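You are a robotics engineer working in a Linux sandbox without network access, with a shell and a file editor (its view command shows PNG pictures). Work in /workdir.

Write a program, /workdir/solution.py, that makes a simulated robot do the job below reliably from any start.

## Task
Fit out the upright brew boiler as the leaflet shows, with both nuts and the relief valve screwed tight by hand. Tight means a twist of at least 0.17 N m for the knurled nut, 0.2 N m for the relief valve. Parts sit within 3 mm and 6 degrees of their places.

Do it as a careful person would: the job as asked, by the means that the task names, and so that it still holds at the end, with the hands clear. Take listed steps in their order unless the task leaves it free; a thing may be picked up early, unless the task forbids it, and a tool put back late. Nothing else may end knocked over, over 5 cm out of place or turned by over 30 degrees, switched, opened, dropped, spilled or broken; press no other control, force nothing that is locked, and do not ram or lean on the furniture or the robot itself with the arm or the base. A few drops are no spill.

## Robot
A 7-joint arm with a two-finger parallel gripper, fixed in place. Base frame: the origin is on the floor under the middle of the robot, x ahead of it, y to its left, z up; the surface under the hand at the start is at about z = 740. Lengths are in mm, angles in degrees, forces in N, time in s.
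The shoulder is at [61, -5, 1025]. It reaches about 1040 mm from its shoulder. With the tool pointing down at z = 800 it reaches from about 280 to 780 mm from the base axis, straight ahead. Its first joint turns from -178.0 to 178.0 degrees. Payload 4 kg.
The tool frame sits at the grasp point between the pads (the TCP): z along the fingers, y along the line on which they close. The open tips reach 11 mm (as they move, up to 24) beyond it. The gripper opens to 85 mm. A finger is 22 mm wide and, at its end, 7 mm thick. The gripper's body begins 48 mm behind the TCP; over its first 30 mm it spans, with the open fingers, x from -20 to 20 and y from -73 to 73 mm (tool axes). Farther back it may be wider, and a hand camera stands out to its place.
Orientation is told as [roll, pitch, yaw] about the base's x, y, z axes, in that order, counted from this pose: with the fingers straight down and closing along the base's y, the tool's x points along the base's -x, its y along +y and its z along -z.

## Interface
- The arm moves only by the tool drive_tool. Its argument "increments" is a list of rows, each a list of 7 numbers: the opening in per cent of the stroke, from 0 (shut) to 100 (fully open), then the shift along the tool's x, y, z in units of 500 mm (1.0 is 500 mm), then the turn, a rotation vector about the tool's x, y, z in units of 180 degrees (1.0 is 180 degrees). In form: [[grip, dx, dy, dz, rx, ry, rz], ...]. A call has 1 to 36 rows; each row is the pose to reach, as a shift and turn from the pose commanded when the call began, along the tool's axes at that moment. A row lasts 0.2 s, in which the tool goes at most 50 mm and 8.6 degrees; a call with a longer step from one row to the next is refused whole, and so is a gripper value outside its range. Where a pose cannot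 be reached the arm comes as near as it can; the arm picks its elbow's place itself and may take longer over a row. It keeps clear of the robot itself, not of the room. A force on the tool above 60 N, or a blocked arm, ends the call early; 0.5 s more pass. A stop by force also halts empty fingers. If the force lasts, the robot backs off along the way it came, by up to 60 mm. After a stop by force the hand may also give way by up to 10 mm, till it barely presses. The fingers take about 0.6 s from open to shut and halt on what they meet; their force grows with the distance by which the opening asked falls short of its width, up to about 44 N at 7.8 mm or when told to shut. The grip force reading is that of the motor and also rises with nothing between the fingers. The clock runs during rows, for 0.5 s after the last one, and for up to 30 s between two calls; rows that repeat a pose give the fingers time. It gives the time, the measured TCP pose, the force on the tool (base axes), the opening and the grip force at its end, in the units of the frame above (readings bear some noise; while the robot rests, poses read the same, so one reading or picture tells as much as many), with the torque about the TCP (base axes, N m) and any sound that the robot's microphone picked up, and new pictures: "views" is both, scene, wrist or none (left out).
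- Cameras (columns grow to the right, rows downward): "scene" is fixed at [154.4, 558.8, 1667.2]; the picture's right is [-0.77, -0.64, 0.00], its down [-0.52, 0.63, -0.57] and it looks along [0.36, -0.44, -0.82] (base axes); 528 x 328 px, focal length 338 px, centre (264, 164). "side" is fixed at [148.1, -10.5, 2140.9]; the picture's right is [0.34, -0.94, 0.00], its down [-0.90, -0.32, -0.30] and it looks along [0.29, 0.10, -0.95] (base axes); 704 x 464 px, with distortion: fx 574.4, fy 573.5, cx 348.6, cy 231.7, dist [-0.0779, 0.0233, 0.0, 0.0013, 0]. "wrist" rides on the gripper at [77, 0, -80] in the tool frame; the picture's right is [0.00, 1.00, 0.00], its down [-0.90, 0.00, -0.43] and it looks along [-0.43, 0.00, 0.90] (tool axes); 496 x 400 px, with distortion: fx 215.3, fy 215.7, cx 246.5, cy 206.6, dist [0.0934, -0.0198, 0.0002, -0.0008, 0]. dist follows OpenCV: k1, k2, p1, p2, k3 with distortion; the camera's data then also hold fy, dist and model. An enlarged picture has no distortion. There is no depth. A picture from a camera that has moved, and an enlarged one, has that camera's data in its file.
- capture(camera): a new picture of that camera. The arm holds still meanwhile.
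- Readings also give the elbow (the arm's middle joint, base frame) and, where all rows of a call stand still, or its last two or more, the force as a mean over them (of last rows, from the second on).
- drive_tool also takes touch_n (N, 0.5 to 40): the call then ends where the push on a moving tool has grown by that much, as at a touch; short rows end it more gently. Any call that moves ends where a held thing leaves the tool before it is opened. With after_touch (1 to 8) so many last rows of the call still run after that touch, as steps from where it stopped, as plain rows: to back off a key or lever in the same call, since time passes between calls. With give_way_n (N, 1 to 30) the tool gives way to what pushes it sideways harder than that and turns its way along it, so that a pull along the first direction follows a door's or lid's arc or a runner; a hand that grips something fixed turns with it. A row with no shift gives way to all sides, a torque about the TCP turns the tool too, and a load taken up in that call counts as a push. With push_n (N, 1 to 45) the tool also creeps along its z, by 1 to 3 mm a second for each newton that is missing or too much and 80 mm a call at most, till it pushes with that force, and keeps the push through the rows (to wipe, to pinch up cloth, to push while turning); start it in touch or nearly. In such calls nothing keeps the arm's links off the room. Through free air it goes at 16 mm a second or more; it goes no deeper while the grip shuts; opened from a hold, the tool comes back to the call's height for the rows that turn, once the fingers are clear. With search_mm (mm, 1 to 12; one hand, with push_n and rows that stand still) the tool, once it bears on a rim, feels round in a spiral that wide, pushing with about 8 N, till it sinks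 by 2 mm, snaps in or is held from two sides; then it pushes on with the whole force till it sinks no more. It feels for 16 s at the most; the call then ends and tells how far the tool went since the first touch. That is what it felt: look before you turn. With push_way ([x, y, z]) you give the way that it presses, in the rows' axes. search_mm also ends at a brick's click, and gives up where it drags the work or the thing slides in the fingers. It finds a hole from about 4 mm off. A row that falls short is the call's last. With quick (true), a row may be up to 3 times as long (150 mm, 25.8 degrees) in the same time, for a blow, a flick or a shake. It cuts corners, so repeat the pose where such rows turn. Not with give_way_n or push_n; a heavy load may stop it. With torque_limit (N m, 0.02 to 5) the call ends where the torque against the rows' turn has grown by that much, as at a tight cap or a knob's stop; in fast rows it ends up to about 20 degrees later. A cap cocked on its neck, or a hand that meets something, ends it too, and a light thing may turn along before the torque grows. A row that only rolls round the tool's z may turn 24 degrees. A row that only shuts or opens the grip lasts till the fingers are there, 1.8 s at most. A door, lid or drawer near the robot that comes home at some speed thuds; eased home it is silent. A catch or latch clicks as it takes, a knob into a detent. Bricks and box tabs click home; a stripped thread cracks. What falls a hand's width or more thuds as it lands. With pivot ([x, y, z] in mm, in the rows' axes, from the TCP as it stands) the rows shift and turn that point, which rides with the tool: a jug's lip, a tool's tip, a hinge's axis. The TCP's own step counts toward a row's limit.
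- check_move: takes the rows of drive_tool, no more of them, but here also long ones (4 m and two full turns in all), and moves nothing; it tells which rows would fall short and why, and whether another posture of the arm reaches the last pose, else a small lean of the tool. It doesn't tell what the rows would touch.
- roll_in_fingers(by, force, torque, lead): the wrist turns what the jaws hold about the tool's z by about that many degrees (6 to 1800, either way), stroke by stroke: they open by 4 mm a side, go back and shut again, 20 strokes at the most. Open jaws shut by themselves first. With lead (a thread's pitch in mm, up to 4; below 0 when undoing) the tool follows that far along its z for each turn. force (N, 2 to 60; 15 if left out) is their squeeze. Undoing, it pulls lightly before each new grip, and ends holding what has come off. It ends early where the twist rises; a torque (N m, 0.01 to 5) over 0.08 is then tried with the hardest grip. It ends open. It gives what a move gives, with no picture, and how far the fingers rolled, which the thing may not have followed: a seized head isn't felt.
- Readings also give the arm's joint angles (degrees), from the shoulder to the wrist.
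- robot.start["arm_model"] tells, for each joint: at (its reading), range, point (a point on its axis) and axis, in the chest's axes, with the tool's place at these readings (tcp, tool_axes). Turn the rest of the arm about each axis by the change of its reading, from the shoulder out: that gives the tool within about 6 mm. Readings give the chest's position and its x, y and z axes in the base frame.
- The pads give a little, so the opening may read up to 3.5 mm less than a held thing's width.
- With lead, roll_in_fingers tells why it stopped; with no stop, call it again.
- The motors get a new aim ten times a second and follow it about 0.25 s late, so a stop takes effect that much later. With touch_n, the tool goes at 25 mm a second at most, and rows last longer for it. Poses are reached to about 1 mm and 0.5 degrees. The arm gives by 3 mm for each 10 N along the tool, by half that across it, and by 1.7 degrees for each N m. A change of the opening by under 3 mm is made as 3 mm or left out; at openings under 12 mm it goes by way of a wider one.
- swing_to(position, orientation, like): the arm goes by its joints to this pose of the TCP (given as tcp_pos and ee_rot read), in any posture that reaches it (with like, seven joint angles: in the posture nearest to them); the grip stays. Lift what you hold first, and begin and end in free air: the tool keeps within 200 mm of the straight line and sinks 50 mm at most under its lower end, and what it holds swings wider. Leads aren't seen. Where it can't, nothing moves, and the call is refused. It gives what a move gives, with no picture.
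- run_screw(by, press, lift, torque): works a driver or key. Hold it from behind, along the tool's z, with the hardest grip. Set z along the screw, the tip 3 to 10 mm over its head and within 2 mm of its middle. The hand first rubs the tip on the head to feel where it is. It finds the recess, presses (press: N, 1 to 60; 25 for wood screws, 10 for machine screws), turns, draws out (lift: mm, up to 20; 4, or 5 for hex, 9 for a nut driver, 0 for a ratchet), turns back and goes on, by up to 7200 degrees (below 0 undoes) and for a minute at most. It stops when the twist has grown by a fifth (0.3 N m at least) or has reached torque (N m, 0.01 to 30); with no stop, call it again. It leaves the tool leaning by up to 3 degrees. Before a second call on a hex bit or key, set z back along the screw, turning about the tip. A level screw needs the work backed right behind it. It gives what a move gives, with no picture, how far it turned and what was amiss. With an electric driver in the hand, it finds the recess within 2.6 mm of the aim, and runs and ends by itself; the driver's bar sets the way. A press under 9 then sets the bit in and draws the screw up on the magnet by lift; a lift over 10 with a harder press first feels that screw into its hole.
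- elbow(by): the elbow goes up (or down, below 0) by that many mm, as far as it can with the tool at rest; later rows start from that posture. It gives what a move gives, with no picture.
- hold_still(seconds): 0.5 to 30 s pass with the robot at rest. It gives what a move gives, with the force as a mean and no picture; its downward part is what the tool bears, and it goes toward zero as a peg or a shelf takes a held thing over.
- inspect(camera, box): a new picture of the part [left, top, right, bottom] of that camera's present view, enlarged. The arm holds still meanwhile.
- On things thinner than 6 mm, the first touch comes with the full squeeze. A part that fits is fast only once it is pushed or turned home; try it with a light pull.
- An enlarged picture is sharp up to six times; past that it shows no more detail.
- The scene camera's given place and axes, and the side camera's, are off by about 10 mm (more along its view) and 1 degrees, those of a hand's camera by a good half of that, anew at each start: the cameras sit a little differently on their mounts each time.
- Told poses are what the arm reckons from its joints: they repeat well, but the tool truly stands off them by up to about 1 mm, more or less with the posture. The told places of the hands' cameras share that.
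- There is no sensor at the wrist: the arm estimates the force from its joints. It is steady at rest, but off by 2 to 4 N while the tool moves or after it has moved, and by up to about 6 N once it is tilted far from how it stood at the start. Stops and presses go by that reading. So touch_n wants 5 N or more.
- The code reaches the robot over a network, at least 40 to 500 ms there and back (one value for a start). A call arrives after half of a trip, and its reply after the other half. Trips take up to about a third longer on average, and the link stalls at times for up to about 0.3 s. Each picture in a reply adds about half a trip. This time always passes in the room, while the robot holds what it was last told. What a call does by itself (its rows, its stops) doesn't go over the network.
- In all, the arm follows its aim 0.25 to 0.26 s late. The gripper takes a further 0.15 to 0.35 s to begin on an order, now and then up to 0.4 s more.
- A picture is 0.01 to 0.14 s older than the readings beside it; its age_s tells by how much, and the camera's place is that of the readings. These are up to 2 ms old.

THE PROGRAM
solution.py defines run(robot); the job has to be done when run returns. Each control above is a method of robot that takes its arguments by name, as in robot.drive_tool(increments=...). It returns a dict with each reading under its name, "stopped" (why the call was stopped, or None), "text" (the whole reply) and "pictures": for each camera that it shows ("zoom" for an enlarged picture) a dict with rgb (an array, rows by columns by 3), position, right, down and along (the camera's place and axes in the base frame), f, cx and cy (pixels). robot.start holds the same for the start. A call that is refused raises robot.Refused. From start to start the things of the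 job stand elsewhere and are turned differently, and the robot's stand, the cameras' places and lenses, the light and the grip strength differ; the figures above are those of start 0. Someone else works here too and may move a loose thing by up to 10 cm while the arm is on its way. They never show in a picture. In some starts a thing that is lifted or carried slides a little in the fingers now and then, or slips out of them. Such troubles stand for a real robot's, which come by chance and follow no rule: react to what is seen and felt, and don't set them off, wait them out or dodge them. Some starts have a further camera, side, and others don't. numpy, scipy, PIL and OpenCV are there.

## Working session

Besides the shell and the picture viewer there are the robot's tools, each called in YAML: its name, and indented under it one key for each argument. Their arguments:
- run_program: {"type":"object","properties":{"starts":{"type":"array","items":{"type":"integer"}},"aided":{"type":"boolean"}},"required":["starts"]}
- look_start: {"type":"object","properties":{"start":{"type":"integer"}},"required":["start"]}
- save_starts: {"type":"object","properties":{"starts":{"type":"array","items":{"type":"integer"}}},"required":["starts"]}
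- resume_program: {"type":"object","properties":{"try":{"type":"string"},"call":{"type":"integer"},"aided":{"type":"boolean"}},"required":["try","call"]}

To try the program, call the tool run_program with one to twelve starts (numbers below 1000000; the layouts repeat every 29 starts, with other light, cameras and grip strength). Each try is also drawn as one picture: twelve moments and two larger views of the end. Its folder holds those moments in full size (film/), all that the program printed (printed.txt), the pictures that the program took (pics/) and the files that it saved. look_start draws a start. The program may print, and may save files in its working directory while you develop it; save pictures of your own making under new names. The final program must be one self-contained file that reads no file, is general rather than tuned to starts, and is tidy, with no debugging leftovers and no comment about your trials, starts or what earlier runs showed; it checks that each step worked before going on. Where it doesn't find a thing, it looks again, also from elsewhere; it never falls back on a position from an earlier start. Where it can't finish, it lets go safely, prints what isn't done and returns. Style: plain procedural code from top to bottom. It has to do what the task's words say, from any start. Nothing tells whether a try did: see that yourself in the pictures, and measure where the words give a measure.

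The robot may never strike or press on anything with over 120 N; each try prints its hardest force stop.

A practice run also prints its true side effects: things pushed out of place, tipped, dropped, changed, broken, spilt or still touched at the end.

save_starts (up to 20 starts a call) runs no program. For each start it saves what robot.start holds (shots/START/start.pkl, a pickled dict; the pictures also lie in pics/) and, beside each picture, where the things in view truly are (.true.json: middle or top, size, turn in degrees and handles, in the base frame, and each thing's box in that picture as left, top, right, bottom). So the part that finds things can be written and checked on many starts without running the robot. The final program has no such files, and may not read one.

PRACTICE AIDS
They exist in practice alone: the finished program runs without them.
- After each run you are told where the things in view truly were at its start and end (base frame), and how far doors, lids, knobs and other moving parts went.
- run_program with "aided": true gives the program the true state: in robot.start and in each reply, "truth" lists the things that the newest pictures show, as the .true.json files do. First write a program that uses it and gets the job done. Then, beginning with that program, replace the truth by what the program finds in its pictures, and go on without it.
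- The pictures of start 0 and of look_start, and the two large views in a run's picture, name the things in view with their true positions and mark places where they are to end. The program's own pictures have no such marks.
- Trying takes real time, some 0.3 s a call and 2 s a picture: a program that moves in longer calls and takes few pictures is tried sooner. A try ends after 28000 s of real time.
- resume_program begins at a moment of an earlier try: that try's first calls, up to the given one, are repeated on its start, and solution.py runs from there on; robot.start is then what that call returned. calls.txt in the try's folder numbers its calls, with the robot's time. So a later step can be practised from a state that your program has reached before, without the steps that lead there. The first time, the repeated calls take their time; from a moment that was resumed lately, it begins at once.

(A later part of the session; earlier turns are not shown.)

```bash
cd /workdir && cat src/2_arm.py src/3_camera.py
```

```text
# ---------------------------------------------------------------- the hand and the arm

SHOULDER = np.array([60.0, 0.0, 1025.0])
UPPER_ARM, FOREARM, HAND = 420.8, 314.4, 309.5
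NEAREST, FARTHEST = 258.0, 725.0
STROKE, PAD = 85.0, 6.7
CAMERA = frame((77, 0, -80)) @ lean(-25.46) @ spin(90)


def tip_reach(gap):
    """How far the finger tips reach beyond the TCP at an opening."""
    return float(np.interp(gap, (0, 14.5, 25.1, 38.3, 55.1, 68.3, 85.1), (24.1, 24.2, 23.8, 22.6, 20, 16.9, 11)))


def pad_points(gap):
    tip = tip_reach(gap)
    return np.array([(x, side * y, tip - back) for side in (-1, 1) for y in (gap / 2, gap / 2 + PAD)
                     for x in np.linspace(-11, 11, 7) for back in (0, 3, 7, 12, 18, 25, 32, 38)])


def hand_balls(gap):
    """Centres and radii of balls that cover the hand, its camera and the wrist, in the tool's frame."""
    tip, half = tip_reach(gap), gap / 2
    balls = [(*point, 0) for point in pad_points(gap)]
    for side in (-1, 1):
        balls += [(x, side * (half + out), tip - back, radius) for x in (-4, 4)
                  for out, back, radius in ((8.5, 13, 4.5), (9.5, 20, 5.5), (11, 28, 7), (13, 37, 9))]
        balls += [(x, side * y, z, 13) for x in (-8, 8) for y, z in (
            (half + 18, tip - 50), (half / 2 + 34, tip / 2 - 52), (half / 3 + 46, -68), (half / 2 + 16, -50), (15, -62),
            (38, -70), (45, -88))]
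    balls += [(0, 0, -95, 40), (0, 0, -125, 42), (87, 0, -98, 30), (55, 0, -115, 22)]
    balls += [(58, y, -170, 28) for y in (-28, 0, 28)] + [(0, 0, z, 49) for z in range(-160, -320, -30)]
    balls = np.array(balls, float)
    return balls[:, :3], balls[:, 3]


def fingers(gap):
    """The fingers as a thing that hides parts from the camera."""
    tip, half = tip_reach(gap), gap / 2
    return SimpleNamespace(bodies=[
        prism(rectangle(-x, x, *sorted((side * (half - 0.6), side * (half + out)))), -90, tip - back)
        for side in (-1, 1) for x, out, back in ((12, 8, 0), (10, 16, 8), (16, 45, 34))]
        + [prism(rectangle(-22, 22, -50, 50), -90, -46)])


def pads(gap):
    """The pads' faces toward the camera, as a model in the tool's frame."""
    end = tip_reach(gap) - 2.9
    return shape([prism(rectangle(10.99, 11, *sorted((side * (gap / 2 + 1.45), side * (gap / 2 + 6.65)))), end - 33.9, end)
                  for side in (-1, 1)], 0.3)


def forearm_frame(wrist):
    """With the elbow up: the elbow's place and axes there, z toward the wrist and y level."""
    reach = norm(wrist - SHOULDER)
    rise = np.degrees(np.arcsin((wrist - SHOULDER)[2] / reach))
    drop = np.degrees(np.arccos(np.clip((FOREARM ** 2 + reach ** 2 - UPPER_ARM ** 2) / (2 * FOREARM * reach), -1, 1)))
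    return frame(wrist, (0, 0, heading(wrist))) @ lean(90 - rise + drop) @ up(-FOREARM)


def posture(pose):
    """The arm at a tool pose: reach, elbow, wrist and the last three joint angles."""
    wrist = pose[:3, 3] - HAND * pose[:3, 2]
    forearm = forearm_frame(wrist)
    local = forearm[:3, :3].T @ pose[:3, :3]
    swivel, bend, roll = np.degrees([np.arctan2(local[1, 2], local[0, 2]), np.arccos(np.clip(local[2, 2], -1, 1)),
                                     np.arctan2(local[2, 1], local[2, 0])])
    return SimpleNamespace(reach=norm(wrist - SHOULDER), elbow=forearm[:3, 3], wrist=wrist, swivel=swivel, bend=bend,
                           roll=roll)


def pose_at(wrist, swivel, bend, roll):
    return forearm_frame(wrist) @ up(FOREARM) @ spin(swivel) @ lean(bend) @ spin(180 - roll) @ up(HAND)


def strain(pose):
    """How near the arm is to its limits at a tool pose: 0 at ease, infinite where it should not go."""
    arm = posture(pose)
    shares = np.array([(arm.reach - 690) / (FARTHEST - 690), (300 - arm.reach) / (300 - NEAREST),
                       (abs(arm.swivel) - 70) / 45, (30 - arm.bend) / 21, (arm.bend - 98) / 14,
                       (abs(arm.roll) - 130) / 32])
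    return np.inf if shares.max() > 1.001 else (np.maximum(shares, 0) ** 2).sum()


def surroundings(*without):
    """The things on the bench as (shape, pose), but for those named."""
    return [thing for name, thing in state.things.items() if name not in without]


def clearance(pose, gap, things, limit=40.0):
    """How far the hand and the forearm are from the bench and the things at a tool pose."""
    centres, radii = hand_balls(gap)
    arm = posture(pose)
    points = np.r_[place(pose, centres), np.linspace(arm.wrist, arm.elbow, 7)]
    radii = np.r_[radii, np.full(7, 52.0)]
    return distance(things, points, radii, min(limit, (points[:, 2] - radii).min() - TABLE))


def load_clearance(pose, things):
    """The same for the held part."""
    if not state.held:
        return np.inf
    model, grip = state.held
    points = place(pose @ grip, np.r_[model.corners, model.skin, model.edges[::8, :3]])
    return distance(things, points, 0, points[:, 2].min() - TABLE)


def tool():
    """The measured tool pose."""
    pose = frame(state.reading["tcp_pos"])
    pose[:3, :3] = Rotation.from_euler("xyz", state.reading["ee_rot"], degrees=True).as_matrix()
    return pose @ DOWN


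def drive(poses, opening=None, **limits):
    """Go through tool poses, a row each. True if a limit that was asked for ended the move."""
    state.opening = state.opening if opening is None else float(np.clip(opening, 0, STROKE))
    for first in range(0, len(poses), 36):
        steps = [inv(tool()) @ pose for pose in poses[first:first + 36]]
        rows = [[100 * state.opening / STROKE, *(step[:3, 3] / 500).tolist(), *(turn_of(step) / 180).tolist()]
                for step in steps]
        try:
            state.reading = state.robot.drive_tool(increments=rows, **limits)
        except state.robot.Refused as refusal:
            raise Trouble(f"a move was refused: {refusal}") from None
        stopped = state.reading["stopped"]
        if state.held and state.reading["finger_gap"] < state.width - 2.4:
            state.held = None
            raise Trouble("the part left the fingers")
        if stopped and limits and "asked" in stopped:
            return True
        if stopped or "out of reach" in state.reading["text"]:
            raise Trouble(stopped or "a pose was out of reach")
    return False


def grip(opening):
    drive([tool()], opening)


def between(start, goal, step, turn=7.5):
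    """Poses on the straight way from one to the other."""
    change = inv(start) @ goal
    count = max(1, int(np.ceil(max(norm(change[:3, 3]) / step, norm(turn_of(change)) / turn))))
    return [start @ frame(change[:3, 3] * k / count, turn_of(change) * k / count) for k in range(1, count + 1)]


def glide(goal, step=20.0, **limits):
    return drive(between(tool(), goal, step), **limits)


def settle(goal):
    """Come to rest at a pose, as near as the arm can."""
    for _ in range(3):
        if norm(tool()[:3, 3] - goal[:3, 3]) < 0.8 and norm(turn_of(inv(tool()) @ goal)) < 0.7:
            break
        drive(between(tool(), goal, 15) + [goal])


def heading(point):
    """The direction from the shoulder to a point."""
    return np.degrees(np.arctan2(point[1] - SHOULDER[1], point[0] - SHOULDER[0]))


def within_reach(pose):
    """The pose, moved level toward or away from the robot as far as the arm needs."""
    wrist = pose[:3, 3] - HAND * pose[:3, 2] - SHOULDER
    level = norm(wrist[:2])
    bounds = np.sqrt(np.maximum(np.array([NEAREST, FARTHEST]) ** 2 - wrist[2] ** 2, 1))
    return frame(np.r_[wrist[:2] * (np.clip(level, *bounds) / level - 1), 0]) @ pose


def leaned_to_reach(pose, pivot):
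    """The pose, leaned about a point toward the robot by the few degrees that the arm may need."""
    axis = place(spin(heading(pivot)), (0, -1, 0))
    for angle in np.arange(0, 6.1, 0.25):
        leaned = frame(pivot, angle * axis) @ frame(-pivot) @ pose
        if norm(leaned[:3, 3] - HAND * leaned[:3, 2] - SHOULDER) <= FARTHEST:
            break
    return leaned


def carry_over(start, goal):
    """Poses from start to goal on which the wrist goes straight and its joints turn evenly."""
    first, last = [np.r_[arm.wrist, arm.swivel, arm.bend, arm.roll] for arm in (posture(start), posture(goal))]

    def poses(count):
        return [within_reach(pose_at(row[:3], *row[3:])) for row in np.linspace(first, last, count + 1)]

    coarse = poses(12)
    steps = [inv(one) @ other for one, other in zip(coarse, coarse[1:])]
    return poses(int(np.ceil(12 * max(max(norm(step[:3, 3]) / 38, norm(turn_of(step)) / 7.4, 0.01) for step in steps))))[1:]


def followable(path):
    """Whether the wrist's joints stay in range along a path, without a flip."""
    angles = np.array([(arm.swivel, arm.bend, arm.roll) for arm in map(posture, path)])
    return (abs(angles) <= np.maximum((140, 114, 168), abs(angles[0]) + 3)).all() and abs(np.diff(angles, axis=0)).max() < 35


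def route(goal, margin=22.0):
    """The lowest way to a tool pose (back, up, across, down) that stays clear of everything, or None."""
    start, things, gap = tool(), surroundings(), state.reading["finger_gap"]

    def room(pose):
        return min(clearance(pose, gap, things, margin), load_clearance(pose, things))

    ends = [(pose[:3, 3], room(pose) - 2) for pose in (start, goal)]
    for back, height in product((0, 40, 80), [0, *np.arange(min(start[2, 3], goal[2, 3]) + 30, 1130, 30)]):
        out = start @ up(-back)
        tops = [within_reach(up(max(0, height - pose[2, 3])) @ pose) for pose in (out, goal)]
        path = between(start, out, 30) + between(out, tops[0], 30) + carry_over(*tops) + between(tops[1], goal, 30)
        path = [within_reach(pose) for pose in path[:-1]] + [goal]
        path = [pose for pose, last in zip(path, [start] + path) if not np.allclose(pose, last, atol=1e-3)] or [goal]
        if followable([start] + path) and all(
                room(pose) >= min([margin] + [least + 0.2 * norm(pose[:3, 3] - end) for end, least in ends])
                for last, row in zip([start] + path, path) for pose in between(last, row, 20, 8.5)):
            return [pose for last, row in zip([start] + path, path) for pose in between(last, row, 45, 8.2)]
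    return None


def travel(goal):
    path = route(goal)
    if path is None:
        raise Trouble("no clear way for the hand")
    drive(path + [goal])


def unwind():
    """Swing high over the bench into the posture, elbow up, that all planning assumes."""
    for (x, y), yaw in product(((450, 100), (420, -60), (400, 250), (500, 0)), (-90, -50, -130, 90, 180)):
        goal = frame((x, y, 1080), (0, 0, yaw)) @ DOWN
        arm = posture(goal)
        like = [heading((x, y)), 20, 0, 80, 0, arm.bend, arm.roll]
        try:
            state.reading = state.robot.swing_to(position=[x, y, 1080], orientation=[0, 0, yaw],
                                                 like=[float(angle) for angle in like])
        except state.robot.Refused:
            continue
        joints = state.reading["joint angles"]
        if joints[1] > 0 and abs(joints[2]) < 60 and abs(joints[4]) < 60:
            return


# ---------------------------------------------------------------- pictures

# Each colour's range of hue and least saturation, in the plane of log(R / G) and log(G / B).
HUES = {"red": (-20, 18, 0.3), "copper": (18, 54, 0.13), "brass": (50, 132, 0.27), "green": (135, 162.5, 0.22),
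        "bench": (162.5, 192, 0.16), "blue": (200, 275, 0.35)}
BACKDROP = ("bench", "steel")
BENCH_TINT = np.array([-0.38, 0.07])


def snap(box):
    """An undistorted picture of a part of the hand camera's view, with the tool pose that it was taken at."""
    shot = state.robot.inspect(camera="wrist", box=[float(edge) for edge in box])["pictures"]["zoom"]
    told = frame(shot["position"])
    told[:3, :3] = Rotation.from_matrix(np.array([shot["right"], shot["down"], shot["along"]]).T).as_matrix()
    rgb, pose, gap = np.asarray(shot["rgb"], np.float32), told @ inv(CAMERA), state.reading["finger_gap"]
    smooth = np.log(cv2.GaussianBlur(rgb, (0, 0), 0.8) + 8)
    return SimpleNamespace(
        rgb=rgb, logs=cv2.GaussianBlur(np.log(rgb + 25), (0, 0), 0.8), tint=smooth[..., :2] - smooth[..., 1:],
        f=shot["f"], centre=np.array([shot["cx"], shot["cy"]]) - 0.5, size=np.array(rgb.shape[1::-1]), tool=pose, gap=gap,
        hand=[(fingers(gap), pose)] + ([(state.held[0], pose @ state.held[1])] if state.held else []))


def snap_at(point, radius):
    """A picture that just holds a ball around a point."""
    lens = state.lens
    size = np.array(lens["rgb"].shape[1::-1])
    local = place(inv(tool() @ state.camera), point)
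    slope = local[:2] / max(local[2], 1)
    middle = (lens["cx"], lens["cy"]) + lens["f"] * slope * (1 + lens["dist"][0] * min(slope @ slope, 1))
    half = size * np.clip(lens["f"] * radius / max(local[2], 1) / size[1], 1 / 12, 1 / 2)
    middle = np.clip(middle, half, size - half)
    return snap(np.r_[middle - half, middle + half])


def eye_of(picture):
    return picture.tool @ state.camera


def pixels(picture, points):
    local = place(inv(eye_of(picture)), points)
    return local[..., :2] / np.maximum(local[..., 2:], 1) * picture.f + picture.centre


def in_frame(picture, spots, border=4):
    return ((spots > border) & (spots < picture.size - 1 - border)).all(-1)


def outline_mask(picture, things, grow=1):
    """The pixels that the things cover."""
    mask = np.zeros(picture.size[::-1], np.uint8)
    for model, pose in things:
        for solid in model.bodies:
            corners = [np.r_[point, z] for point in solid.outline for z in (solid.low, solid.high)]
            spots = np.clip(pixels(picture, place(pose, corners)), -4000, 4000)
            cv2.fillConvexPoly(mask, cv2.convexHull(spots.round().astype(np.int32)), 1)
    return cv2.dilate(mask, np.ones((grow, grow), np.uint8)) > 0


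def balance_colours(pictures):
    """Take the camera's colour cast from the green of the bench."""
    tints = np.concatenate([picture.tint[(picture.tint[..., 0] < -0.2) & (abs(picture.tint[..., 1] - 0.13) < 0.15)]
                            for picture in pictures])
    state.cast = np.median(tints, axis=0) - BENCH_TINT if len(tints) else np.zeros(2)


def sort_colours(picture):
    """Give a picture a mask for each colour, and one of the pixels that the hand leaves free."""
    red, yellow = np.moveaxis(picture.tint - state.cast, 2, 0)
    hue, saturation = (np.degrees(np.arctan2(yellow, red)) + 40) % 360 - 40, np.hypot(red, yellow)
    picture.free = ~outline_mask(picture, picture.hand)
    lit = picture.rgb.max(2) > 22
    picture.masks = {colour: lit & (hue > low) & (hue < high) & (saturation > least)
                     for colour, (low, high, least) in HUES.items()}
    picture.masks["pale"] = (saturation < 0.14) & (picture.rgb[..., 1] > 60)
    picture.masks["steel"] = ~picture.masks["bench"] & ~picture.masks["brass"]
    return picture


def sample(picture, image, spots):
    """An image's values at spots of a picture, and at which of them the view is free."""
    columns, rows = np.moveaxis(np.clip(spots.round(), 0, picture.size - 1).astype(int), -1, 0)
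    return image[rows, columns], in_frame(picture, spots, 1) & picture.free[rows, columns]


def look_up(picture, image, points):
    return sample(picture, image, pixels(picture, points))


def zoom_at(picture, point):
    """Pixels to a millimetre."""
    return picture.f / norm(point - eye_of(picture)[:3, 3])


# ---------------------------------------------------------------- rough poses from colours

def views_of(model, point, pictures, things=()):
    """The pictures that show a point, made ready to look for a model there.

    What stands in front is masked. Blurred layers tell how well each pixel suits each of the model's colours
    (it may hide parts of itself) and, last, any of them.
    """
    views = []
    for picture in pictures:
        zoom = zoom_at(picture, point)
        if not in_frame(picture, pixels(picture, point), 0):
            continue
        own = np.any([picture.masks[colour] for colour in model.palette if colour not in BACKDROP], axis=0)
        own = cv2.morphologyEx(own.astype(np.uint8), cv2.MORPH_CLOSE, np.ones((2 * int(2 * zoom) + 1,) * 2, np.uint8))
        layers = np.dstack([np.maximum(picture.masks[colour], 0.8 * own * (colour not in BACKDROP))
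                            for colour in model.palette] + [own]).astype(np.float32)
        in_front = [(SimpleNamespace(bodies=[solid]), pose) for other, pose in things for solid in other.bodies
                    if pose[2, 3] + solid.high > point[2] + 10 and zoom_at(picture, place(pose, solid.middle)) > zoom]
        view = SimpleNamespace(**vars(picture), layers=[cv2.GaussianBlur(layers, (0, 0), blur * zoom) for blur in (2, 0.8)])
        view.free = picture.free & ~outline_mask(picture, in_front)
        views.append(view)
    return views


def cover(model, poses, views, sharp):
    """For a stack of poses, how well a model fills patches of its colours in the views (0 to 1)."""
    points, ways = place(poses, model.skin), circle(1, corners=16)
    inside, outside = np.zeros((2, len(poses)))
    skin_count, rim_count = 0.1 * len(model.skin), 1.0
    for view in views:
        spots = pixels(view, points)
        values, shown = sample(view, view.layers[sharp], spots)
        inside += (values[:, np.arange(len(model.skin)), model.colours] * shown).sum(1)
        skin_count += shown.sum(1)
        middles = spots.mean(1, keepdims=True)
        extents = ((spots - middles) @ ways.T).max(1) + 1.5 + 2.5 * zoom_at(view, points[0, 0])
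        values, shown = sample(view, view.layers[sharp], middles + extents[..., None] * ways)
        outside += ((1 - values[..., -1]) * shown).sum(1)
        rim_count += shown.sum(1)
    return inside / skin_count * outside / rim_count


def best_cover(model, poses, views, spread):
    """The pose that suits the colours best: one of those given, bettered by ever smaller random steps."""
    random, score = np.random.default_rng(0), 0
    for scale in (1, 0.8, 0.6, 0.5, 0.4, 0.3, 0.2, 0.15, 0.1):
        scores = cover(model, poses, views, scale < 0.5)
        best, score = poses[np.argsort(-scores)[:6]], scores.max()
        parents = best[random.integers(len(best), size=120)]
        steps = random.normal(size=(120, 6)) * spread * scale * (random.random((120, 6)) < 0.6)
        children = parents.copy()
        children[:, :3, :3] = Rotation.from_rotvec(steps[:, 3:], degrees=True).as_matrix() @ parents[:, :3, :3]
        children[:, :3, 3] += steps[:, :3] + (parents - children)[:, :3, :3] @ model.middle
        poses = np.r_[best, children]
    return poses[0], score


def colour_spots(colour, pictures, things=()):
    """Places over the bench where several pictures agree on a patch of a colour, the surest first."""
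    filled, rays, heights = [], [], TABLE + np.arange(0, 180, 4)
    for picture in pictures:
        mask = cv2.morphologyEx(picture.masks[colour].astype(np.uint8), cv2.MORPH_OPEN, np.ones((2, 2), np.uint8))
        image = np.zeros(mask.shape, np.float32)
        for contour in cv2.findContours(mask, cv2.RETR_EXTERNAL, cv2.CHAIN_APPROX_SIMPLE)[0]:
            hull = cv2.convexHull(contour)
            moments, eye = cv2.moments(hull), eye_of(picture)
            if 30 < moments["m00"] * ((eye[2, 3] - TABLE) / picture.f) ** 2 < 12000:
                cv2.fillConvexPoly(image, hull, 1)
                slope = (np.array([moments["m10"], moments["m01"]]) / moments["m00"] - picture.centre) / picture.f
                way = eye[:3, :3] @ np.r_[slope, 1]
                rays.append(eye[:3, 3] + np.outer((heights - eye[2, 3]) / way[2], way))
        filled.append(cv2.GaussianBlur(image, (0, 0), 4))
    if not rays:
        return []
    rays, votes, count = np.array(rays), 0, 0.7
    for picture, image in zip(pictures, filled):
        values, shown = look_up(picture, image, rays)
        shown &= ~hidden(things, rays.reshape(-1, 3), eye_of(picture)[:3, 3]).reshape(shown.shape)
        votes, count = votes + values * shown, count + shown
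    scores, spots = votes / count, []
    for k in np.argsort(-scores.max(1)):
        point = rays[k, scores[k].argmax()]
        if scores[k].max() > 0.1 and on_bench(point, -15) and all(norm(point - other) > 12 for other in spots):
            spots.append(point)
    return spots


def on_bench(point, slack=0.0):
    return cv2.pointPolygonTest(state.bench, (float(point[0]), float(point[1])), True) > -slack


# ---------------------------------------------------------------- exact poses from edges

def edge_offsets(picture, spots, normals, reach):
    """How far along its normal the nearest clear edge lies from each spot, and how clear it is."""
    steps = np.arange(-2 * reach - 2, 2 * reach + 3) / 2
    profile = 0
    for aside in (-1.5, 0, 1.5):
        line = (spots + aside * normals[:, ::-1] * (-1, 1))[:, None] + steps[:, None] * normals[:, None]
        profile = profile + cv2.remap(picture.logs, line.astype(np.float32), None, cv2.INTER_LINEAR,
                                      borderMode=cv2.BORDER_REPLICATE) / 3
    slope = norm(profile[:, 2:] - profile[:, :-2], axis=2)
    before, here, after, steps = slope[:, :-2], slope[:, 1:-1], slope[:, 2:], steps[2:-2]
    merit = (here >= after) * (here > before) * here ** 2 / (here ** 2 + 0.08 ** 2) * np.exp(-1.4 * (steps / reach) ** 2)
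    best = np.arange(len(spots)), merit.argmax(1)
    fraction = (before[best] - after[best]) / np.minimum(before[best] - 2 * here[best] + after[best], -1e-9) / 2
    return (steps[best[1]] + np.clip(fraction, -0.5, 0.5) / 2,
            (merit[best] > 0) * here[best] ** 2 / (here[best] ** 2 + 0.05 ** 2))


def edge_rows(model, pose, picture, things, reach):
    """For each edge point in view: its offset in pixels, its weight, and the offset's rates of change
    with the model's pose (as for nudge) and with the camera's mount."""
    eye = eye_of(picture)
    sight = place(inv(pose), eye[:3, 3]) - model.edges[:, :3]
    one, other = (sight * model.edges[:, 6:9]).sum(1) > 0, (sight * model.edges[:, 9:12]).sum(1) > 0
    edges = model.edges[(one != other) | (one & (model.edges[:, 12] > 0))]
    points = place(pose, edges[:, :3])
    shown = in_frame(picture, pixels(picture, points))
    shown[shown] = ~hidden([(model, pose), *things], points[shown], eye[:3, 3])
    if not shown.any():
        return np.zeros((0, 14))
    points, spots = points[shown], pixels(picture, points[shown])
    along = pixels(picture, points + 0.01 * edges[shown, 3:6] @ pose[:3, :3].T) - spots
    normals = along[:, ::-1] * (1, -1) / (norm(along, axis=1)[:, None] + 1e-12)
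    local = place(inv(eye), points)
    rate = np.c_[normals, -(normals * local[:, :2]).sum(1) / local[:, 2]] * picture.f / local[:, 2:]
    outer = rate @ eye[:3, :3].T
    return np.c_[np.transpose(edge_offsets(picture, spots, normals, reach)),
                 outer, np.radians(np.cross(points - place(pose, model.middle), outer)),
                 -rate, -np.radians(np.cross(local, rate))]


def fit(model, pose, pictures, spread, reach=10, things=(), mount=(0.001,) * 6, pad_pictures=()):
    """Lay a model's edges on those of the pictures; return its pose and the share of them that is found.

    "spread" is how far the pose may be off (shifts, turns), "mount" the same for the camera on the hand.
    """
    things = [(other, where) for other, where in things
              if norm(place(where, other.middle) - place(pose, model.middle)) < other.radius + model.radius + 120]
    stiffness, moved = 1 / np.r_[spread, mount] ** 2, np.zeros(12)
    for pixel_reach in [int(r) for r in np.geomspace(reach, 2, 7).round()] + [2, 2]:
        rows = [edge_rows(model, pose, picture, picture.hand + things, pixel_reach)
                for picture in pictures]
        rows += [edge_rows(pads(picture.gap), picture.tool, picture, [], pixel_reach) * np.r_[1, 3, [0] * 6, [1] * 6]
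                 for picture in pad_pictures]
        rows = np.concatenate(rows + [np.zeros((0, 14))])
        offsets, clear, rates, step = rows[:, 0], rows[:, 1], rows[:, 2:], np.zeros(12)
        for _ in range(6):
            weighted = rates.T * clear / (1 + ((offsets - rates @ step) / (0.35 * pixel_reach)) ** 2) ** 2 / 4
            step = np.linalg.solve(weighted @ rates + np.diag(stiffness), weighted @ offsets - stiffness * moved)
        pose, moved = nudge(pose, step[:6], model.middle), moved + step
        state.camera = state.camera @ frame(*step[6:].reshape(2, 3) * (mount[0] > 0.01))
    return pose, (np.minimum(clear, 1) * (abs(offsets - rates @ step) < 1.2)).sum() / max(len(rows), 20)
```

```bash
cd /workdir && cat src/4_survey.py
```

```text
# ---------------------------------------------------------------- finding things

CELL = 4.0
GROUND = np.stack(np.meshgrid(np.arange(200, 1100, CELL), np.arange(-640, 760, CELL), [TABLE + 4]), -1)[:, :, 0]
ON_BENCH = (10, 10, 0.3, 0.1, 0.1, 10)
LOOSE = (3, 3, 3, 10, 10, 10)
MOUNT_ERROR = (6, 6, 6, 0.6, 0.6, 0.6)
MOUNT_KNOWN = (0.001,) * 6
SUPPORTS = (0, 8, 16)


def ground_map(pictures, colour):
    """For each cell of the bench, the share of pictures that show a colour there; and how many show it at all."""
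    looks = [look_up(picture, picture.masks[colour], GROUND) for picture in pictures]
    count = np.sum([shown for _, shown in looks], axis=0)
    return np.sum([values & shown for values, shown in looks], axis=0) / np.maximum(count, 1), count


def map_bench(pictures):
    """Note where the bench's top lies bare, and how far it goes."""
    share, count = ground_map(pictures, "bench")
    state.bare = cv2.morphologyEx((share > 0.1).astype(np.uint8), cv2.MORPH_OPEN, np.ones((4, 4), np.uint8)) > 0
    state.covered = (count > 0) & ~state.bare
    if not state.bare.any():
        raise Trouble("the bench is not in view")
    state.bench = cv2.convexHull(GROUND[state.bare][:, :2].astype(np.float32))


def best_footprint(inside, size, yaws):
    """Where a rectangle best lies on a map, with bare bench around it: its pose and score."""
    offsets = np.arange(-60, 61) * CELL
    cells, best = np.stack(np.meshgrid(offsets, offsets, [0]), -1)[:, :, 0], (None, -1)
    for yaw in yaws:
        outside = (abs(place(spin(-yaw), cells)[..., :2]) - np.array(size) / 2).max(-1)
        inner, outer = (outside < 0) & (outside > -24), (outside > 0) & (outside < 16)
        scores = (cv2.filter2D(inside.astype(np.float32), -1, inner / inner.sum(), borderType=cv2.BORDER_CONSTANT)
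                  + cv2.filter2D(state.bare.astype(np.float32), -1, outer / outer.sum() / 2 - inner / inner.sum(),
                                 borderType=cv2.BORDER_CONSTANT))
        if scores.max() > best[1]:
            best = frame((*GROUND.reshape(-1, 3)[scores.argmax(), :2], TABLE), (0, 0, yaw)), scores.max()
    return best


def within(pose, size):
    """The cells of the bench in a rectangle."""
    return (abs(place(inv(pose), GROUND)[..., :2]) < np.array(size) / 2).all(-1)


def note_boiler(pose):
    state.things["boiler"] = BOILER, pose
    state.things.update({name: (PARTS[name], pose @ where) for name, where in state.fitted.items()})


def track_boiler(pictures, reach):
    """Bring the boiler's pose up to date if it stands about where it did."""
    spread = (3, 3, 0.001, 0.001, 0.001, 3)
    pose, support = fit(BOILER, state.things["boiler"][1], pictures, spread, reach, surroundings("boiler"))
    if support > 0.55:
        note_boiler(pose)
    return support > 0.55


def find_boiler(pictures, mount):
    """Note the boiler's pose, found by its brass nipple, its outline and its edges."""
    rough = []
    for spot in [spot for spot in colour_spots("brass", pictures) if spot[2] > TABLE + 100][:14]:
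        poses = np.array([frame((*spot[:2], TABLE), (0, 0, yaw)) @ frame((-NIPPLE_X, 0, 0)) for yaw in range(0, 360, 10)])
        rough.append(best_cover(BOILER, poses, views_of(BOILER, spot, pictures), np.array([6, 6, 0, 0, 0, 8])))
    found, told = [], state.camera
    for (pose, _), turn in product(sorted(rough, key=lambda entry: -entry[1])[:3], (0, -12, 12)):
        pose, _ = fit(BOILER, pose @ spin(turn), pictures, ON_BENCH, 16, mount=mount)
        pose, support = fit(BOILER, pose, pictures, ON_BENCH, 8, mount=mount)
        found.append((support, pose, state.camera))
        state.camera = told
    support, pose, camera = max(found, key=lambda entry: entry[0], default=(0, None, None))
    if support < 0.62:
        raise Trouble("the boiler was not found")
    state.camera = camera
    note_boiler(pose)


def find_fixtures(pictures):
    """Note the two kitting boards, the leaflet and the parts bin, as far as they are in view."""
    pale = (ground_map(pictures, "pale")[0] > 0.3) & ~state.bare & ~within(state.things["boiler"][1], (190, 160))
    for name in ("board 1", "board 2"):
        rough, score = best_footprint(pale, (170, 190), range(0, 180, 4))
        if score > 0.95:
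            flat, _ = fit(BOARD, rough, pictures, ON_BENCH, 10, surroundings())
            trials = [(fit(extras, flat @ spin(turn), pictures, (0.01,) * 6, 2, surroundings())[1], model, turn)
                      for model, extras in BOARD_KINDS for turn in (0, 180)]
            _, model, turn = max(trials, key=lambda trial: trial[0])
            state.things[name] = model, flat @ spin(turn)
            pale &= ~within(flat, (200, 220))
    beyond = GROUND[..., 0] > state.things["boiler"][1][0, 3] + 100
    rough, score = best_footprint(pale & beyond, (420, 193), range(-110, -69, 2))
    if score > 0.15:
        state.things["leaflet"] = LEAFLET, rough @ frame((0, -96, 0)) @ LEAFLET_SLOPE
    blue = (ground_map(pictures, "blue")[0] > 0.1) & ~state.bare
    count, labels = cv2.connectedComponents(blue.astype(np.uint8))
    for label in range(1, count):
        cells = GROUND[labels == label][:, :2].astype(np.float32)
        if len(cells) > 90 and on_bench(np.percentile(cells, 50, axis=0), 40):
            outline = cv2.boxPoints(cv2.minAreaRect(cells)).astype(float)
            state.things[f"bin {label}"] = shape([prism(outline, 0, 65)], 50), up(TABLE)


def resting_poses(model, spot, tilt):
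    """The ways in which a part may rest at a tilt with its telling colour at a spot."""
    poses = []
    for yaw, roll in product(range(0, 360, 15 if tilt else 360), range(0, model.period or 1, 20 if tilt else 10)):
        pose = spin(yaw) @ lean(tilt) @ spin(roll)
        anchor, lowest = place(pose, model.anchor), place(pose, model.corners)[:, 2].min()
        levels = [TABLE + support - lowest for support in SUPPORTS if abs(TABLE + support - lowest + anchor[2] - spot[2]) < 20]
        poses += [frame((*(spot - anchor)[:2], z)) @ pose for z in levels + [max(spot[2] - anchor[2], TABLE - lowest)]]
    return np.array(poses)


def footing(model, pose, things):
    """1 for a part that rests on something; less if it would float or be sunk in the bench."""
    points = place(pose, model.corners)
    lowest = points[:, 2].min() - TABLE
    return np.exp(-(max(distance(things, points, 0, lowest) - 3, -lowest - 3, 0) / 6) ** 2)


def refine(model, poses, views, things, spread):
    """A part's pose by its colours and then its edges, and how sure that is (0 to 1)."""
    rough, _ = best_cover(model, poses, views, np.array(spread) / (1, 1, 1, 3, 3, 2))
    reach = round(2 + 2 * max(zoom_at(view, rough[:3, 3]) for view in views))
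    pose, support = max((fit(model, rough @ spin(turn), views, spread, reach, things)
                         for turn in ((0, 20, -20) if model.period == 60 else (0,))), key=lambda entry: entry[1])
    return pose, cover(model, pose[None], views, True)[0] * (0.3 + 0.7 * support)


def locate(model, spots, pictures, things, guess=None):
    """The likeliest pose of a part at one of the spots, or near a guess, and how sure it is."""
    trials, found = [], []
    for spot in spots:
        views = views_of(model, spot, pictures, things)
        groups = [resting_poses(model, spot, tilt) for tilt in model.tilts] + ([] if guess is None else [guess[None]])
        trials += [(cover(model, poses, views, False).max(), poses, views) for poses in groups if len(views) > 1]
    for _, poses, views in sorted(trials, key=lambda trial: -trial[0])[:7]:
        pose, sure = refine(model, poses, views, things, LOOSE)
        if model.reversible and tilt_of(pose) > 90:
            pose = pose @ frame(model.middle) @ DOWN @ frame(-model.middle)
        found.append((pose, sure * footing(model, pose, things) * (1 if tilt_of(pose) < 8 else 0.92)))
    pose, sure = max(found, key=lambda entry: entry[1], default=(None, 0))
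    if found and tilt_of(pose) < model.level:
        pose = frame(place(pose, model.anchor), (0, 0, yaw_of(pose))) @ frame(-np.array(model.anchor))
    return pose, sure


def find_part(model, pictures):
    """The likeliest pose of a part among what the known things leave unexplained, or None."""
    others = [thing for name, thing in state.things.items() if name.startswith(("leaflet", "bin"))]
    spots = [spot for spot in colour_spots(model.colour, pictures, surroundings())
             if distance(others, np.linspace((*spot[:2], TABLE), (*spot[:2], TABLE + 270), 28)) > 12]
    pose, sure = locate(model, spots[:12], pictures, surroundings())
    return pose if sure > 0.3 else None


def explain(pictures, things):
    """Strike the known things' colours from the pictures, so that other things are not taken for them."""
    for picture in pictures:
        for model, pose in things:
            coloured = SimpleNamespace(bodies=[solid for solid in model.bodies if solid.colour])
            mask = outline_mask(picture, [(coloured, pose)], 5)
            for colour in {solid.colour for solid in coloured.bodies}:
                picture.masks[colour] = picture.masks[colour] & ~mask


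def find_parts(pictures, names):
    """Note where the named parts are; the large ones first, since the small ones have their colours."""
    explain(pictures, surroundings())
    for name in sorted(names, key=lambda name: -PARTS[name].radius):
        pose = find_part(PARTS[name], pictures)
        if pose is not None:
            state.things[name] = PARTS[name], pose
            explain(pictures, [state.things[name]])


def sweep(near, far, shift):
    """Pictures of the whole bench from two rows of places, so that each spot shows from several sides."""
    stops = [(near, y + shift, -75) for y in range(-220, 461, 170)]
    stops += [(far, y - shift, -255) for y in range(400, -281, -170)]
    pictures = []
    for x, y, yaw in stops:
        travel(within_reach(frame((x, y, 1070), (0, 0, yaw + heading((x, y)) / 3)) @ DOWN))
        pictures.append(snap((68, 2, 428, 292)))
    if state.cast is None:
        balance_colours(pictures)
    return [sort_colours(picture) for picture in pictures]


def calibrate(pictures):
    """Find how the camera sits on the hand, from the boiler seen all round and from the pads."""
    pose = state.things["boiler"][1]
    top, close = place(pose, (0, 0, FLANGE_TOP)), []
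    for yaw, slant in ((90, 0), (155, 22), (220, 0), (290, 22)):
        turned = spin(heading(top)) @ lean(-slant) @ spin(yaw) @ DOWN
        travel(within_reach(frame(top - place(turned @ CAMERA, (0, 0, 230))) @ turned))
        close.append(snap_at(top, 80))
    grip(55)
    pad_pictures = [snap_at(place(tool(), (11, 0, 0)), 45)]
    pose, _ = fit(BOILER, pose, pictures + close, ON_BENCH, 12, mount=MOUNT_ERROR)
    pose, support = fit(BOILER, pose, pictures + close, ON_BENCH, 8, mount=MOUNT_ERROR, pad_pictures=pad_pictures)
    if support < 0.62:
        raise Trouble("the boiler was not seen clearly")
    state.calibrated = True
    note_boiler(pose)


def survey(wanted):
    """Look over the bench, if need be from other places too, until the wanted part is found."""
    for rows in ((490, 600, 0), (640, 430, 70), (400, 680, -60)):
        if not state.held:
            grip(STROKE)
        pictures = sweep(*rows)
        try:
            map_bench(pictures)
            if not state.calibrated:
                find_boiler(pictures, MOUNT_ERROR)
                calibrate(pictures)
                map_bench([sort_colours(picture) for picture in pictures])
            elif not track_boiler(pictures, 5):
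                find_boiler(pictures, MOUNT_KNOWN)
        except Trouble as trouble:
            print(f"Looking again: {trouble}.")
            continue
        state.things = {name: state.things[name] for name in ("boiler", *state.fitted)}
        find_fixtures(pictures)
        find_parts(pictures, [name for name in PARTS if name not in state.fitted and not (state.held and name == wanted)])
        if state.held or wanted in state.things:
            return
    raise Trouble(f"the {wanted} was not found")


def two_pictures(point, radius, turned):
    """Close pictures of a point from two places, with the hand turned like the given pose if it can be."""
    things, goals = surroundings(), []
    outward = spin(heading(point)) @ lean(-18) @ spin(-heading(point))
    stances = [turned, outward @ turned] + [outward @ spin(heading(point) + yaw) @ DOWN for yaw in (120, 240)]
    for stance, back, (x, y) in product(stances, (85, 130), ((0, 0), (90, 0), (20, 100), (20, -100), (-80, 0))):
        goal = stance.copy()
        goal[:3, 3] = point - stance[:3, :3] @ (x, y, back + radius)
        goal = within_reach(goal)
        eye = place(goal, state.camera[:3, 3])
        sight, (ahead, aside, away) = (eye - point) / norm(eye - point), place(inv(goal), point)
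        if (len(goals) < 2 and ahead > -100 and abs(aside) < 130 and away > 60 and np.isfinite(strain(goal))
                and all(sight @ other < 0.95 for _, other in goals)
                and min(clearance(goal, state.opening, things), load_clearance(goal, things)) > 20
                and not hidden(things, point[None] + sight * radius, eye)[0]):
            goals.append((goal, sight))
    if len(goals) < 2:
        raise Trouble("there is no clear view")
    pictures = []
    for goal, _ in goals[::-1]:
        travel(goal)
        pictures.append(sort_colours(snap_at(point, radius + 20)))
    return pictures
```

```bash
cd /workdir && cat src/5_handling.py
```

```text
# ---------------------------------------------------------------- the job, part by part

def hold(height, width, depths, leans, turns=None, squeeze=STROKE):
    """Where the pads take a part: how high, across what width, how far the tips pass, at what leans and turns."""
    return SimpleNamespace(height=height, width=width, depths=depths, leans=leans, turns=turns or ALL_ROUND, squeeze=squeeze)


def step(holds, seat, entry, slack, turning=(), parent="boiler", thread=None):
    """How a part goes in.

    It is lowered by "entry" onto its seat (given in its parent's frame) and may be let go "slack" above that.
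    "holds" put it in, those under "turning" only stand it up. A screwed part has a "thread".
    """
    return SimpleNamespace(holds=holds, seat=seat, entry=entry, slack=slack, turning=turning, parent=parent,
                           thread=thread)


STROKE_STEP = 7.8
SMALL_LEANS = (0, 6, -6, 12, -12, 18, -18)
ACROSS = {90: 0, 270: 0, 70: 0.8, 110: 0.8, 250: 0.8, 290: 0.8}
ALL_ROUND = dict.fromkeys(range(0, 360, 15), 0)
NUT_HOLDS = [hold(6, 24, (4, 2), SMALL_LEANS + (28, -28))]
NUT_TURNING = [hold(6, 24, (4, 8), (45, -45))]
NUT_THREAD = SimpleNamespace(tips=2.5, width=24, turns=6, torque=0.17)
STEPS = {
    "gasket": step([hold(1.4, 54, (3.4, 2, 0.8), SMALL_LEANS, ACROSS, 3)], (PORT_X, 0, FLANGE_TOP), 33, 4.5),
    "heating element": step([hold(90.5, 54, (3, 1), SMALL_LEANS, ACROSS)], (PORT_X, 0, 43.2), 92, 2.5,
                            [hold(height, 30, (11, 7), (-50, -62, -75, -90, -105, 75, 90, 105)) for height in (52, 40)]),
    "first nut": step(NUT_HOLDS, (PORT_X, STUD_Y, 138), 20, 9, NUT_TURNING, thread=NUT_THREAD),
    "second nut": step(NUT_HOLDS, (PORT_X, -STUD_Y, 138), 20, 9, NUT_TURNING, thread=NUT_THREAD),
    "thermostat probe": step([hold(60, 13.8, (8, 4), SMALL_LEANS + (-45, -60))], (0, 0, 51), 50, 2.5,
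                             parent="heating element"),
    "copper washer": step([hold(1.1, 24, (3.1, 2, 0.6), SMALL_LEANS, squeeze=3)], (NIPPLE_X, 0, BOSS_TOP), 20, 5),
    "relief valve": step([hold(35, 23, (10, 7), SMALL_LEANS)], (NIPPLE_X, 0, BOSS_TOP + 2), 18, 10,
                         [hold(35, 23, (8, 5), (-45, -60, -75, -90, -105, 60, 75, 90, 105))],
                         thread=SimpleNamespace(tips=31, width=23, turns=6, torque=0.2))}


def seats(name):
    """The poses in which a part is fitted."""
    seat = state.things[STEPS[name].parent][1] @ frame(STEPS[name].seat)
    return [seat @ spin(turn) for turn in range(0, 360, PARTS[name].period or 15)]


# ---------------------------------------------------------------- choosing a grasp

def cheapest(options, extra):
    """Of (cost, option) pairs, the option that costs least with its extra cost, and that sum."""
    best, least = None, np.inf
    for cost, option in sorted(options, key=lambda entry: entry[0]):
        if cost >= least:
            break
        total = cost + extra(option)
        if total < least:
            best, least = option, total
    return best, least


def crowding(goal, gaps, things):
    """What it costs to bring the hand to a pose along its fingers: 0 with room to spare, infinite without any."""
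    tips = min(clearance(goal, gap, things, 2) for gap in gaps)
    if tips < 0.2:
        return np.inf
    sides = min(clearance(goal @ up(-back), max(gaps), things, 7) for back in (6, 20, 45))
    return np.inf if sides < 1.5 else 3 * max(0, 1.4 - tips) + 0.4 * (7 - sides)


def best_target(name, grasp, width, targets, entry, slack):
    """Which of the targets suits a part in a given grasp best (its index), and at what cost."""
    options = []
    for k, target in enumerate(targets):
        goal = up(slack) @ target @ inv(grasp)
        cost = strain(goal)
        if np.isfinite(cost):
            hover = up(entry - slack) @ goal
            options.append((cost + strain(leaned_to_reach(hover, goal[:3, 3]) if entry > 40 else hover), k))
    return cheapest(options, lambda k: crowding(up(slack) @ targets[k] @ inv(grasp), (width + 7,), surroundings(name)))


def parking_places(name, tilt):
    """Poses at a tilt on bare spots of the bench that are easy to reach; a lying part points away from the robot."""
    model, pose = state.things.get(name) or (PARTS[name], tool())
    room = cv2.distanceTransform(np.pad(state.bare, 1).astype(np.uint8), cv2.DIST_L2, 3)[1:-1, 1:-1] * CELL
    for other, where in surroundings(name):
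        if other.radius < 80:
            room = np.minimum(room, norm(GROUND - place(where, other.middle), axis=-1) - other.radius)
    merit = (np.minimum(room, 85) - 0.1 * abs(norm(GROUND[..., :2] - SHOULDER[:2], axis=-1) - 480)
             - 0.02 * norm(GROUND - pose[:3, 3], axis=-1) - 1000 * (room < model.radius + 12))
    targets = []
    for _ in range(6):
        spot = GROUND.reshape(-1, 3)[merit.argmax()]
        if merit.max() < -500:
            break
        merit = merit - 1000 * (norm(GROUND - spot, axis=-1) < 90)
        for turn in range(0, 360, 30):
            turned = spin(heading(spot)) @ lean(tilt) @ spin(turn)
            middle, lowest = place(turned, model.middle), place(turned, model.corners)[:, 2].min()
            targets.append(frame((*(spot - middle)[:2], TABLE - lowest)) @ turned)
    return targets


def best_grasp(name, holds, targets, entry, slack):
    """The best way to take a part so that it can be brought to one of the targets, or None."""
    (model, pose), options = state.things[name], []
    for where in holds:
        for turn, tilt, depth in product(where.turns, where.leans, where.depths):
            goal = pose @ up(where.height) @ spin(turn) @ DOWN @ lean(tilt) @ up(depth - tip_reach(where.width))
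            slant = tilt_of(goal @ DOWN)
            if slant < 60:
                cost = (strain(goal) + strain(within_reach(up(35) @ goal)) + abs(tilt) / 25 + slant / 60 + where.depths.index(depth) / 2
                        + where.turns[turn] + norm(turn_of(inv(tool()) @ goal)) / 300)
                options.append((cost, SimpleNamespace(goal=goal, hold=where)))

    def extra(plan):
        width = plan.hold.width
        if clearance(plan.goal, width + 2, [(model, pose)], 1) < 0.1:
            return np.inf
        cost = crowding(plan.goal, (width, width + 12), surroundings(name))
        return cost if np.isinf(cost) else cost + best_target(name, inv(plan.goal) @ pose, width, targets, entry, slack)[1]

    return cheapest(options, extra)[0]


def plan_grasp(name):
    """A grasp in which a part can be fitted; else one to stand it up, or else to lay it down better."""
    job = STEPS[name]
    plan = best_grasp(name, job.holds, seats(name), job.entry, job.slack)
    if plan:
        return plan, None
    for tilt in (0, PARTS[name].tilts[2]) if job.turning else (0,):
        plan = best_grasp(name, [*job.holds, *job.turning], parking_places(name, tilt), 25, 0)
        if plan:
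            return plan, tilt
    raise Trouble(f"the {name} cannot be grasped as it lies")


# ---------------------------------------------------------------- taking a part

def look_at_part(name, turned):
    """Measure a part's pose from close by."""
    model, pose = state.things[name]
    pictures = two_pictures(place(pose, model.middle), model.radius, turned)
    explain(pictures, surroundings(name))
    pose, sure = locate(model, [place(pose, model.anchor)], pictures, surroundings(name), pose)
    if sure < 0.35:
        raise Trouble(f"the {name} is no longer where it was")
    state.things[name] = model, pose


def pick(name, plan):
    """Close the fingers on a part and lift it clear."""
    model, pose = state.things[name]
    width = plan.hold.width
    grip(width + 12)
    travel(within_reach(plan.goal @ up(-model.radius / 2 - 20)))
    settle(plan.goal @ up(-18))
    if glide(plan.goal, 4, touch_n=8):
        if norm((tool() - plan.goal)[:3, 3]) > 2.5:
            raise Trouble(f"the fingers met something on the way to the {name}")
        glide(up(0.5) @ tool())
    grasp = inv(tool()) @ pose
    grip(width - plan.hold.squeeze)
    if abs(state.reading["finger_gap"] - width + 0.5) > 2.4:
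        grip(width + 12)
        raise Trouble(f"the fingers did not close on the {name}")
    state.held, state.width = (model, grasp), state.reading["finger_gap"]
    del state.things[name]
    drive([within_reach(pose) for pose in between(tool(), up(55 if model is PROBE else 35) @ tool(), 12)])


def look_at_held():
    """Measure how the held part sits in the fingers; it may have slid."""
    model, grasp = state.held
    picture = snap_at(place(tool() @ grasp, model.anchor), min(model.radius, 50) + 12)
    picture.tool, picture.hand = np.eye(4), [(fingers(picture.gap), np.eye(4))]
    views = views_of(model, place(grasp, model.anchor), [sort_colours(picture)])
    pose, support = fit(model, grasp, views, (1, 1, 0.5, 0.2, 0.2, 1), round(2 + 1.5 * zoom_at(picture, grasp[:3, 3])))
    sure = cover(model, pose[None], views, True)[0] * (0.3 + 0.7 * support)
    slid, surer = refine(model, grasp[None], views, [], (4, 1, 4, 2, 25, 3))
    if max(sure, surer) < 0.25:
        raise Trouble("the part is not seen in the fingers")
    state.held = model, slid if surer > sure + 0.05 else pose


def let_go(name):
    """Open the fingers a little and draw them back."""
    (model, grasp), state.held = state.held, None
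    state.things[name] = model, tool() @ grasp
    grip(state.width + 8)


def draw_back(length):
    drive([within_reach(pose) for pose in between(tool(), tool() @ up(-length), 15)])


def park(name, tilt):
    """Set the held part down on a bare spot, at a tilt."""
    look_at_held()
    targets = parking_places(name, tilt)
    k, _ = best_target(name, state.held[1], state.width, targets, 25, 0)
    if k is None:
        raise Trouble(f"there is no place to set the {name} down")
    travel(up(20) @ targets[k] @ inv(state.held[1]))
    look_at_held()
    goal = targets[k] @ inv(state.held[1])
    settle(up(8) @ goal)
    if not glide(up(-6) @ goal, 2, touch_n=5) or tool()[2, 3] > goal[2, 3] + 5:
        raise Trouble(f"the {name} did not come to stand")
    let_go(name)
    grip(state.width + 24)
    draw_back(50)


def take(name):
    """Get a part into the fingers in a way in which it can be fitted."""
    for _ in range(4):
        look_at_part(name, plan_grasp(name)[0].goal)
        plan, parking = plan_grasp(name)
        pick(name, plan)
        if parking is None:
            return
        park(name, parking)
    raise Trouble(f"the {name} would not stand up")


# ---------------------------------------------------------------- fitting a part

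def look_at_boiler(name, turned):
    """Measure the boiler, and the part that the named one goes into, from straight above."""
    top = place(state.things["boiler"][1], (0, 0, FLANGE_TOP))
    goal = turned.copy()
    goal[:3, 3] = top + (0, 0, 215) - turned[:3, :3] @ state.camera[:3, 3]
    while min(clearance(goal, state.opening, surroundings()), load_clearance(goal, surroundings())) < 24:
        goal = up(10) @ goal
    travel(within_reach(goal))
    pictures = [snap_at(top, 78)]
    if not track_boiler(pictures, 10):
        raise Trouble("the boiler is no longer where it was")
    parent = STEPS[name].parent
    if parent != "boiler":
        pose, _ = fit(*state.things[parent], pictures, (2, 2, 0.01, 0.01, 0.01, 2), 5, surroundings(parent, "boiler"))
        state.things[parent] = PARTS[parent], pose


def put_in(name):
    """Lower the held part onto its place, by touch, and let it go there."""
    job = STEPS[name]
    for aside in ((0, 0), (0, 0), (1, 0), (-1, 0), (0, 1), (0, -1)):
        k, _ = best_target(name, state.held[1], state.width, seats(name), job.entry, job.slack)
        if k is None:
            park(name, 0)
            raise Trouble(f"the {name} has to be grasped anew")
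        look_at_boiler(name, seats(name)[k] @ inv(state.held[1]))
        look_at_held()
        seated = frame((*aside, 0)) @ seats(name)[k] @ inv(state.held[1])
        way = [leaned_to_reach(up(height) @ seated, seated[:3, 3]) for height in np.arange(job.entry, -2.6, -2.5)]
        travel(way[0])
        settle(way[0])
        drive(way[1:], touch_n=6)
        if tool()[2, 3] < seated[2, 3] + job.slack:
            let_go(name)
            state.fitted[name] = inv(state.things["boiler"][1]) @ seats(name)[k]
            state.things[name] = PARTS[name], seats(name)[k]
            return
        drive([pose for pose in way[::-3] if pose[2, 3] > tool()[2, 3]] + [way[0]])
    raise Trouble(f"the {name} would not go in")


def strokes(name):
    """The longest clockwise run of tool poses round a screwed part, and whether the hand leans in it."""
    thread, seat, best = STEPS[name].thread, seats(name)[0][:3, 3], ([], 0)
    for tilt in (0, 6, 12, 18):
        grasp = up(thread.tips + 4 + 11 * np.sin(np.radians(tilt))) @ DOWN @ lean(tilt) @ up(4 - tip_reach(thread.width))
        run = []
        for turn in STROKE_STEP * np.arange(18, -19, -1):
            pose = frame(seat, (0, 0, heading(seat) + 180 + turn)) @ grasp
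            free = np.isfinite(strain(pose)) and clearance(pose, thread.width + 9, surroundings(name), 2) > 1
            run = run + [pose] if free else []
            if len(run) > len(best[0]) * (1 if best[1] == tilt else 1.5):
                best = run, tilt
    if len(best[0]) < 6:
        raise Trouble(f"there is no room to turn the {name}")
    return best


def turn_hand(angle, leaning, step=23.5, **limits):
    """Turn the hand counter-clockwise about the upright through its grasp, following a thread of 1 mm."""
    start, count = tool(), int(np.ceil(abs(angle) / (min(step, 7.9) if leaning else step)))
    about = (0, 0, tip_reach(state.opening) - 4)
    poses = [nudge(start, np.array([0, 0, a / 360, 0, 0, a]), about) if leaning else start @ frame((0, 0, -a / 360), (0, 0, -a))
             for a in np.linspace(0, angle, count + 1)[1:]]
    return drive(poses, **limits)


def tighten(name):
    """Screw a part down in quick strokes, and then in slow ones until it twists back hard enough."""
    thread = STEPS[name].thread
    run, tilt = strokes(name)
    span, turned, slow = STROKE_STEP * (len(run) - 1), 0, False
    travel(within_reach(run[0] @ up(-25)))
    for _ in range(int(360 * (thread.turns + 2) / span) + 8):
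        settle(run[0])
        grip(0)
        if abs(state.reading["finger_gap"] - thread.width + 0.5) > 2.4:
            del state.fitted[name]
            raise Trouble(f"the {name} is not on its thread")
        if not slow:
            slow = turn_hand(-span, tilt, torque_limit=0.25) or turned > 360 * (thread.turns + 1)
        elif turn_hand(-min(span, 60), tilt, 3, torque_limit=thread.torque + 0.08):
            turn_hand(-15, tilt, 1.5, torque_limit=0.6)
            grip(thread.width + 9)
            return
        else:
            slow = False
        stroke = wrap(yaw_of(run[0] @ DOWN) - yaw_of(tool() @ DOWN) - span / 2) + span / 2
        turned += stroke
        grip(thread.width + 9)
        turn_hand(stroke, tilt)
    raise Trouble(f"the {name} does not get tight")


def check(name):
    """See that a part sits in its place."""
    model, seat = state.things[name]
    turned = frame(turn=(0, 0, heading(seat[:3, 3]) + 180 + np.clip(wrap(yaw_of(tool() @ DOWN) - heading(seat[:3, 3]) - 180), -100, 100))) @ DOWN
    pictures = two_pictures(place(seat, model.anchor), min(model.radius, 50), turned)
    pose, support = fit(model, seat, pictures, LOOSE, 12, surroundings(name))
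    offset = norm(place(pose, model.anchor) - place(seat, model.anchor))
    if support < 0.45 or offset > 2.5 or tilt_of(inv(seat) @ pose) > 5:
        print(f"check {name} failed")


def install(name):
    """Do one step of the leaflet."""
    if name not in state.fitted:
        if not state.held:
            if name not in state.things:
                survey(name)
            take(name)
        put_in(name)
        draw_back(30)
    if STEPS[name].thread:
        tighten(name)
        draw_back(30)
    check(name)


def recover(name):
    """Get the hand clear after a mishap, and look at everything anew."""
    if not state.held and state.reading["finger_gap"] < STROKE - 12:
        grip(state.reading["finger_gap"] + 8)
    drive([within_reach(pose) for pose in between(tool(), up(60) @ tool(), 12)])
    survey(name)


def run(robot):
    vars(state).update(robot=robot, reading=robot.start, lens=robot.start["pictures"]["wrist"], camera=CAMERA,
                       calibrated=False, cast=None, opening=STROKE, held=None, width=0, things={}, fitted={})
    unwind()
    for name in STEPS:
        for attempt in range(3):
            try:
                if attempt:
                    recover(name)
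                install(name)
                break
            except Trouble as trouble:
                print(f"Trouble with the {name}: {trouble}.")
        else:
            return
```

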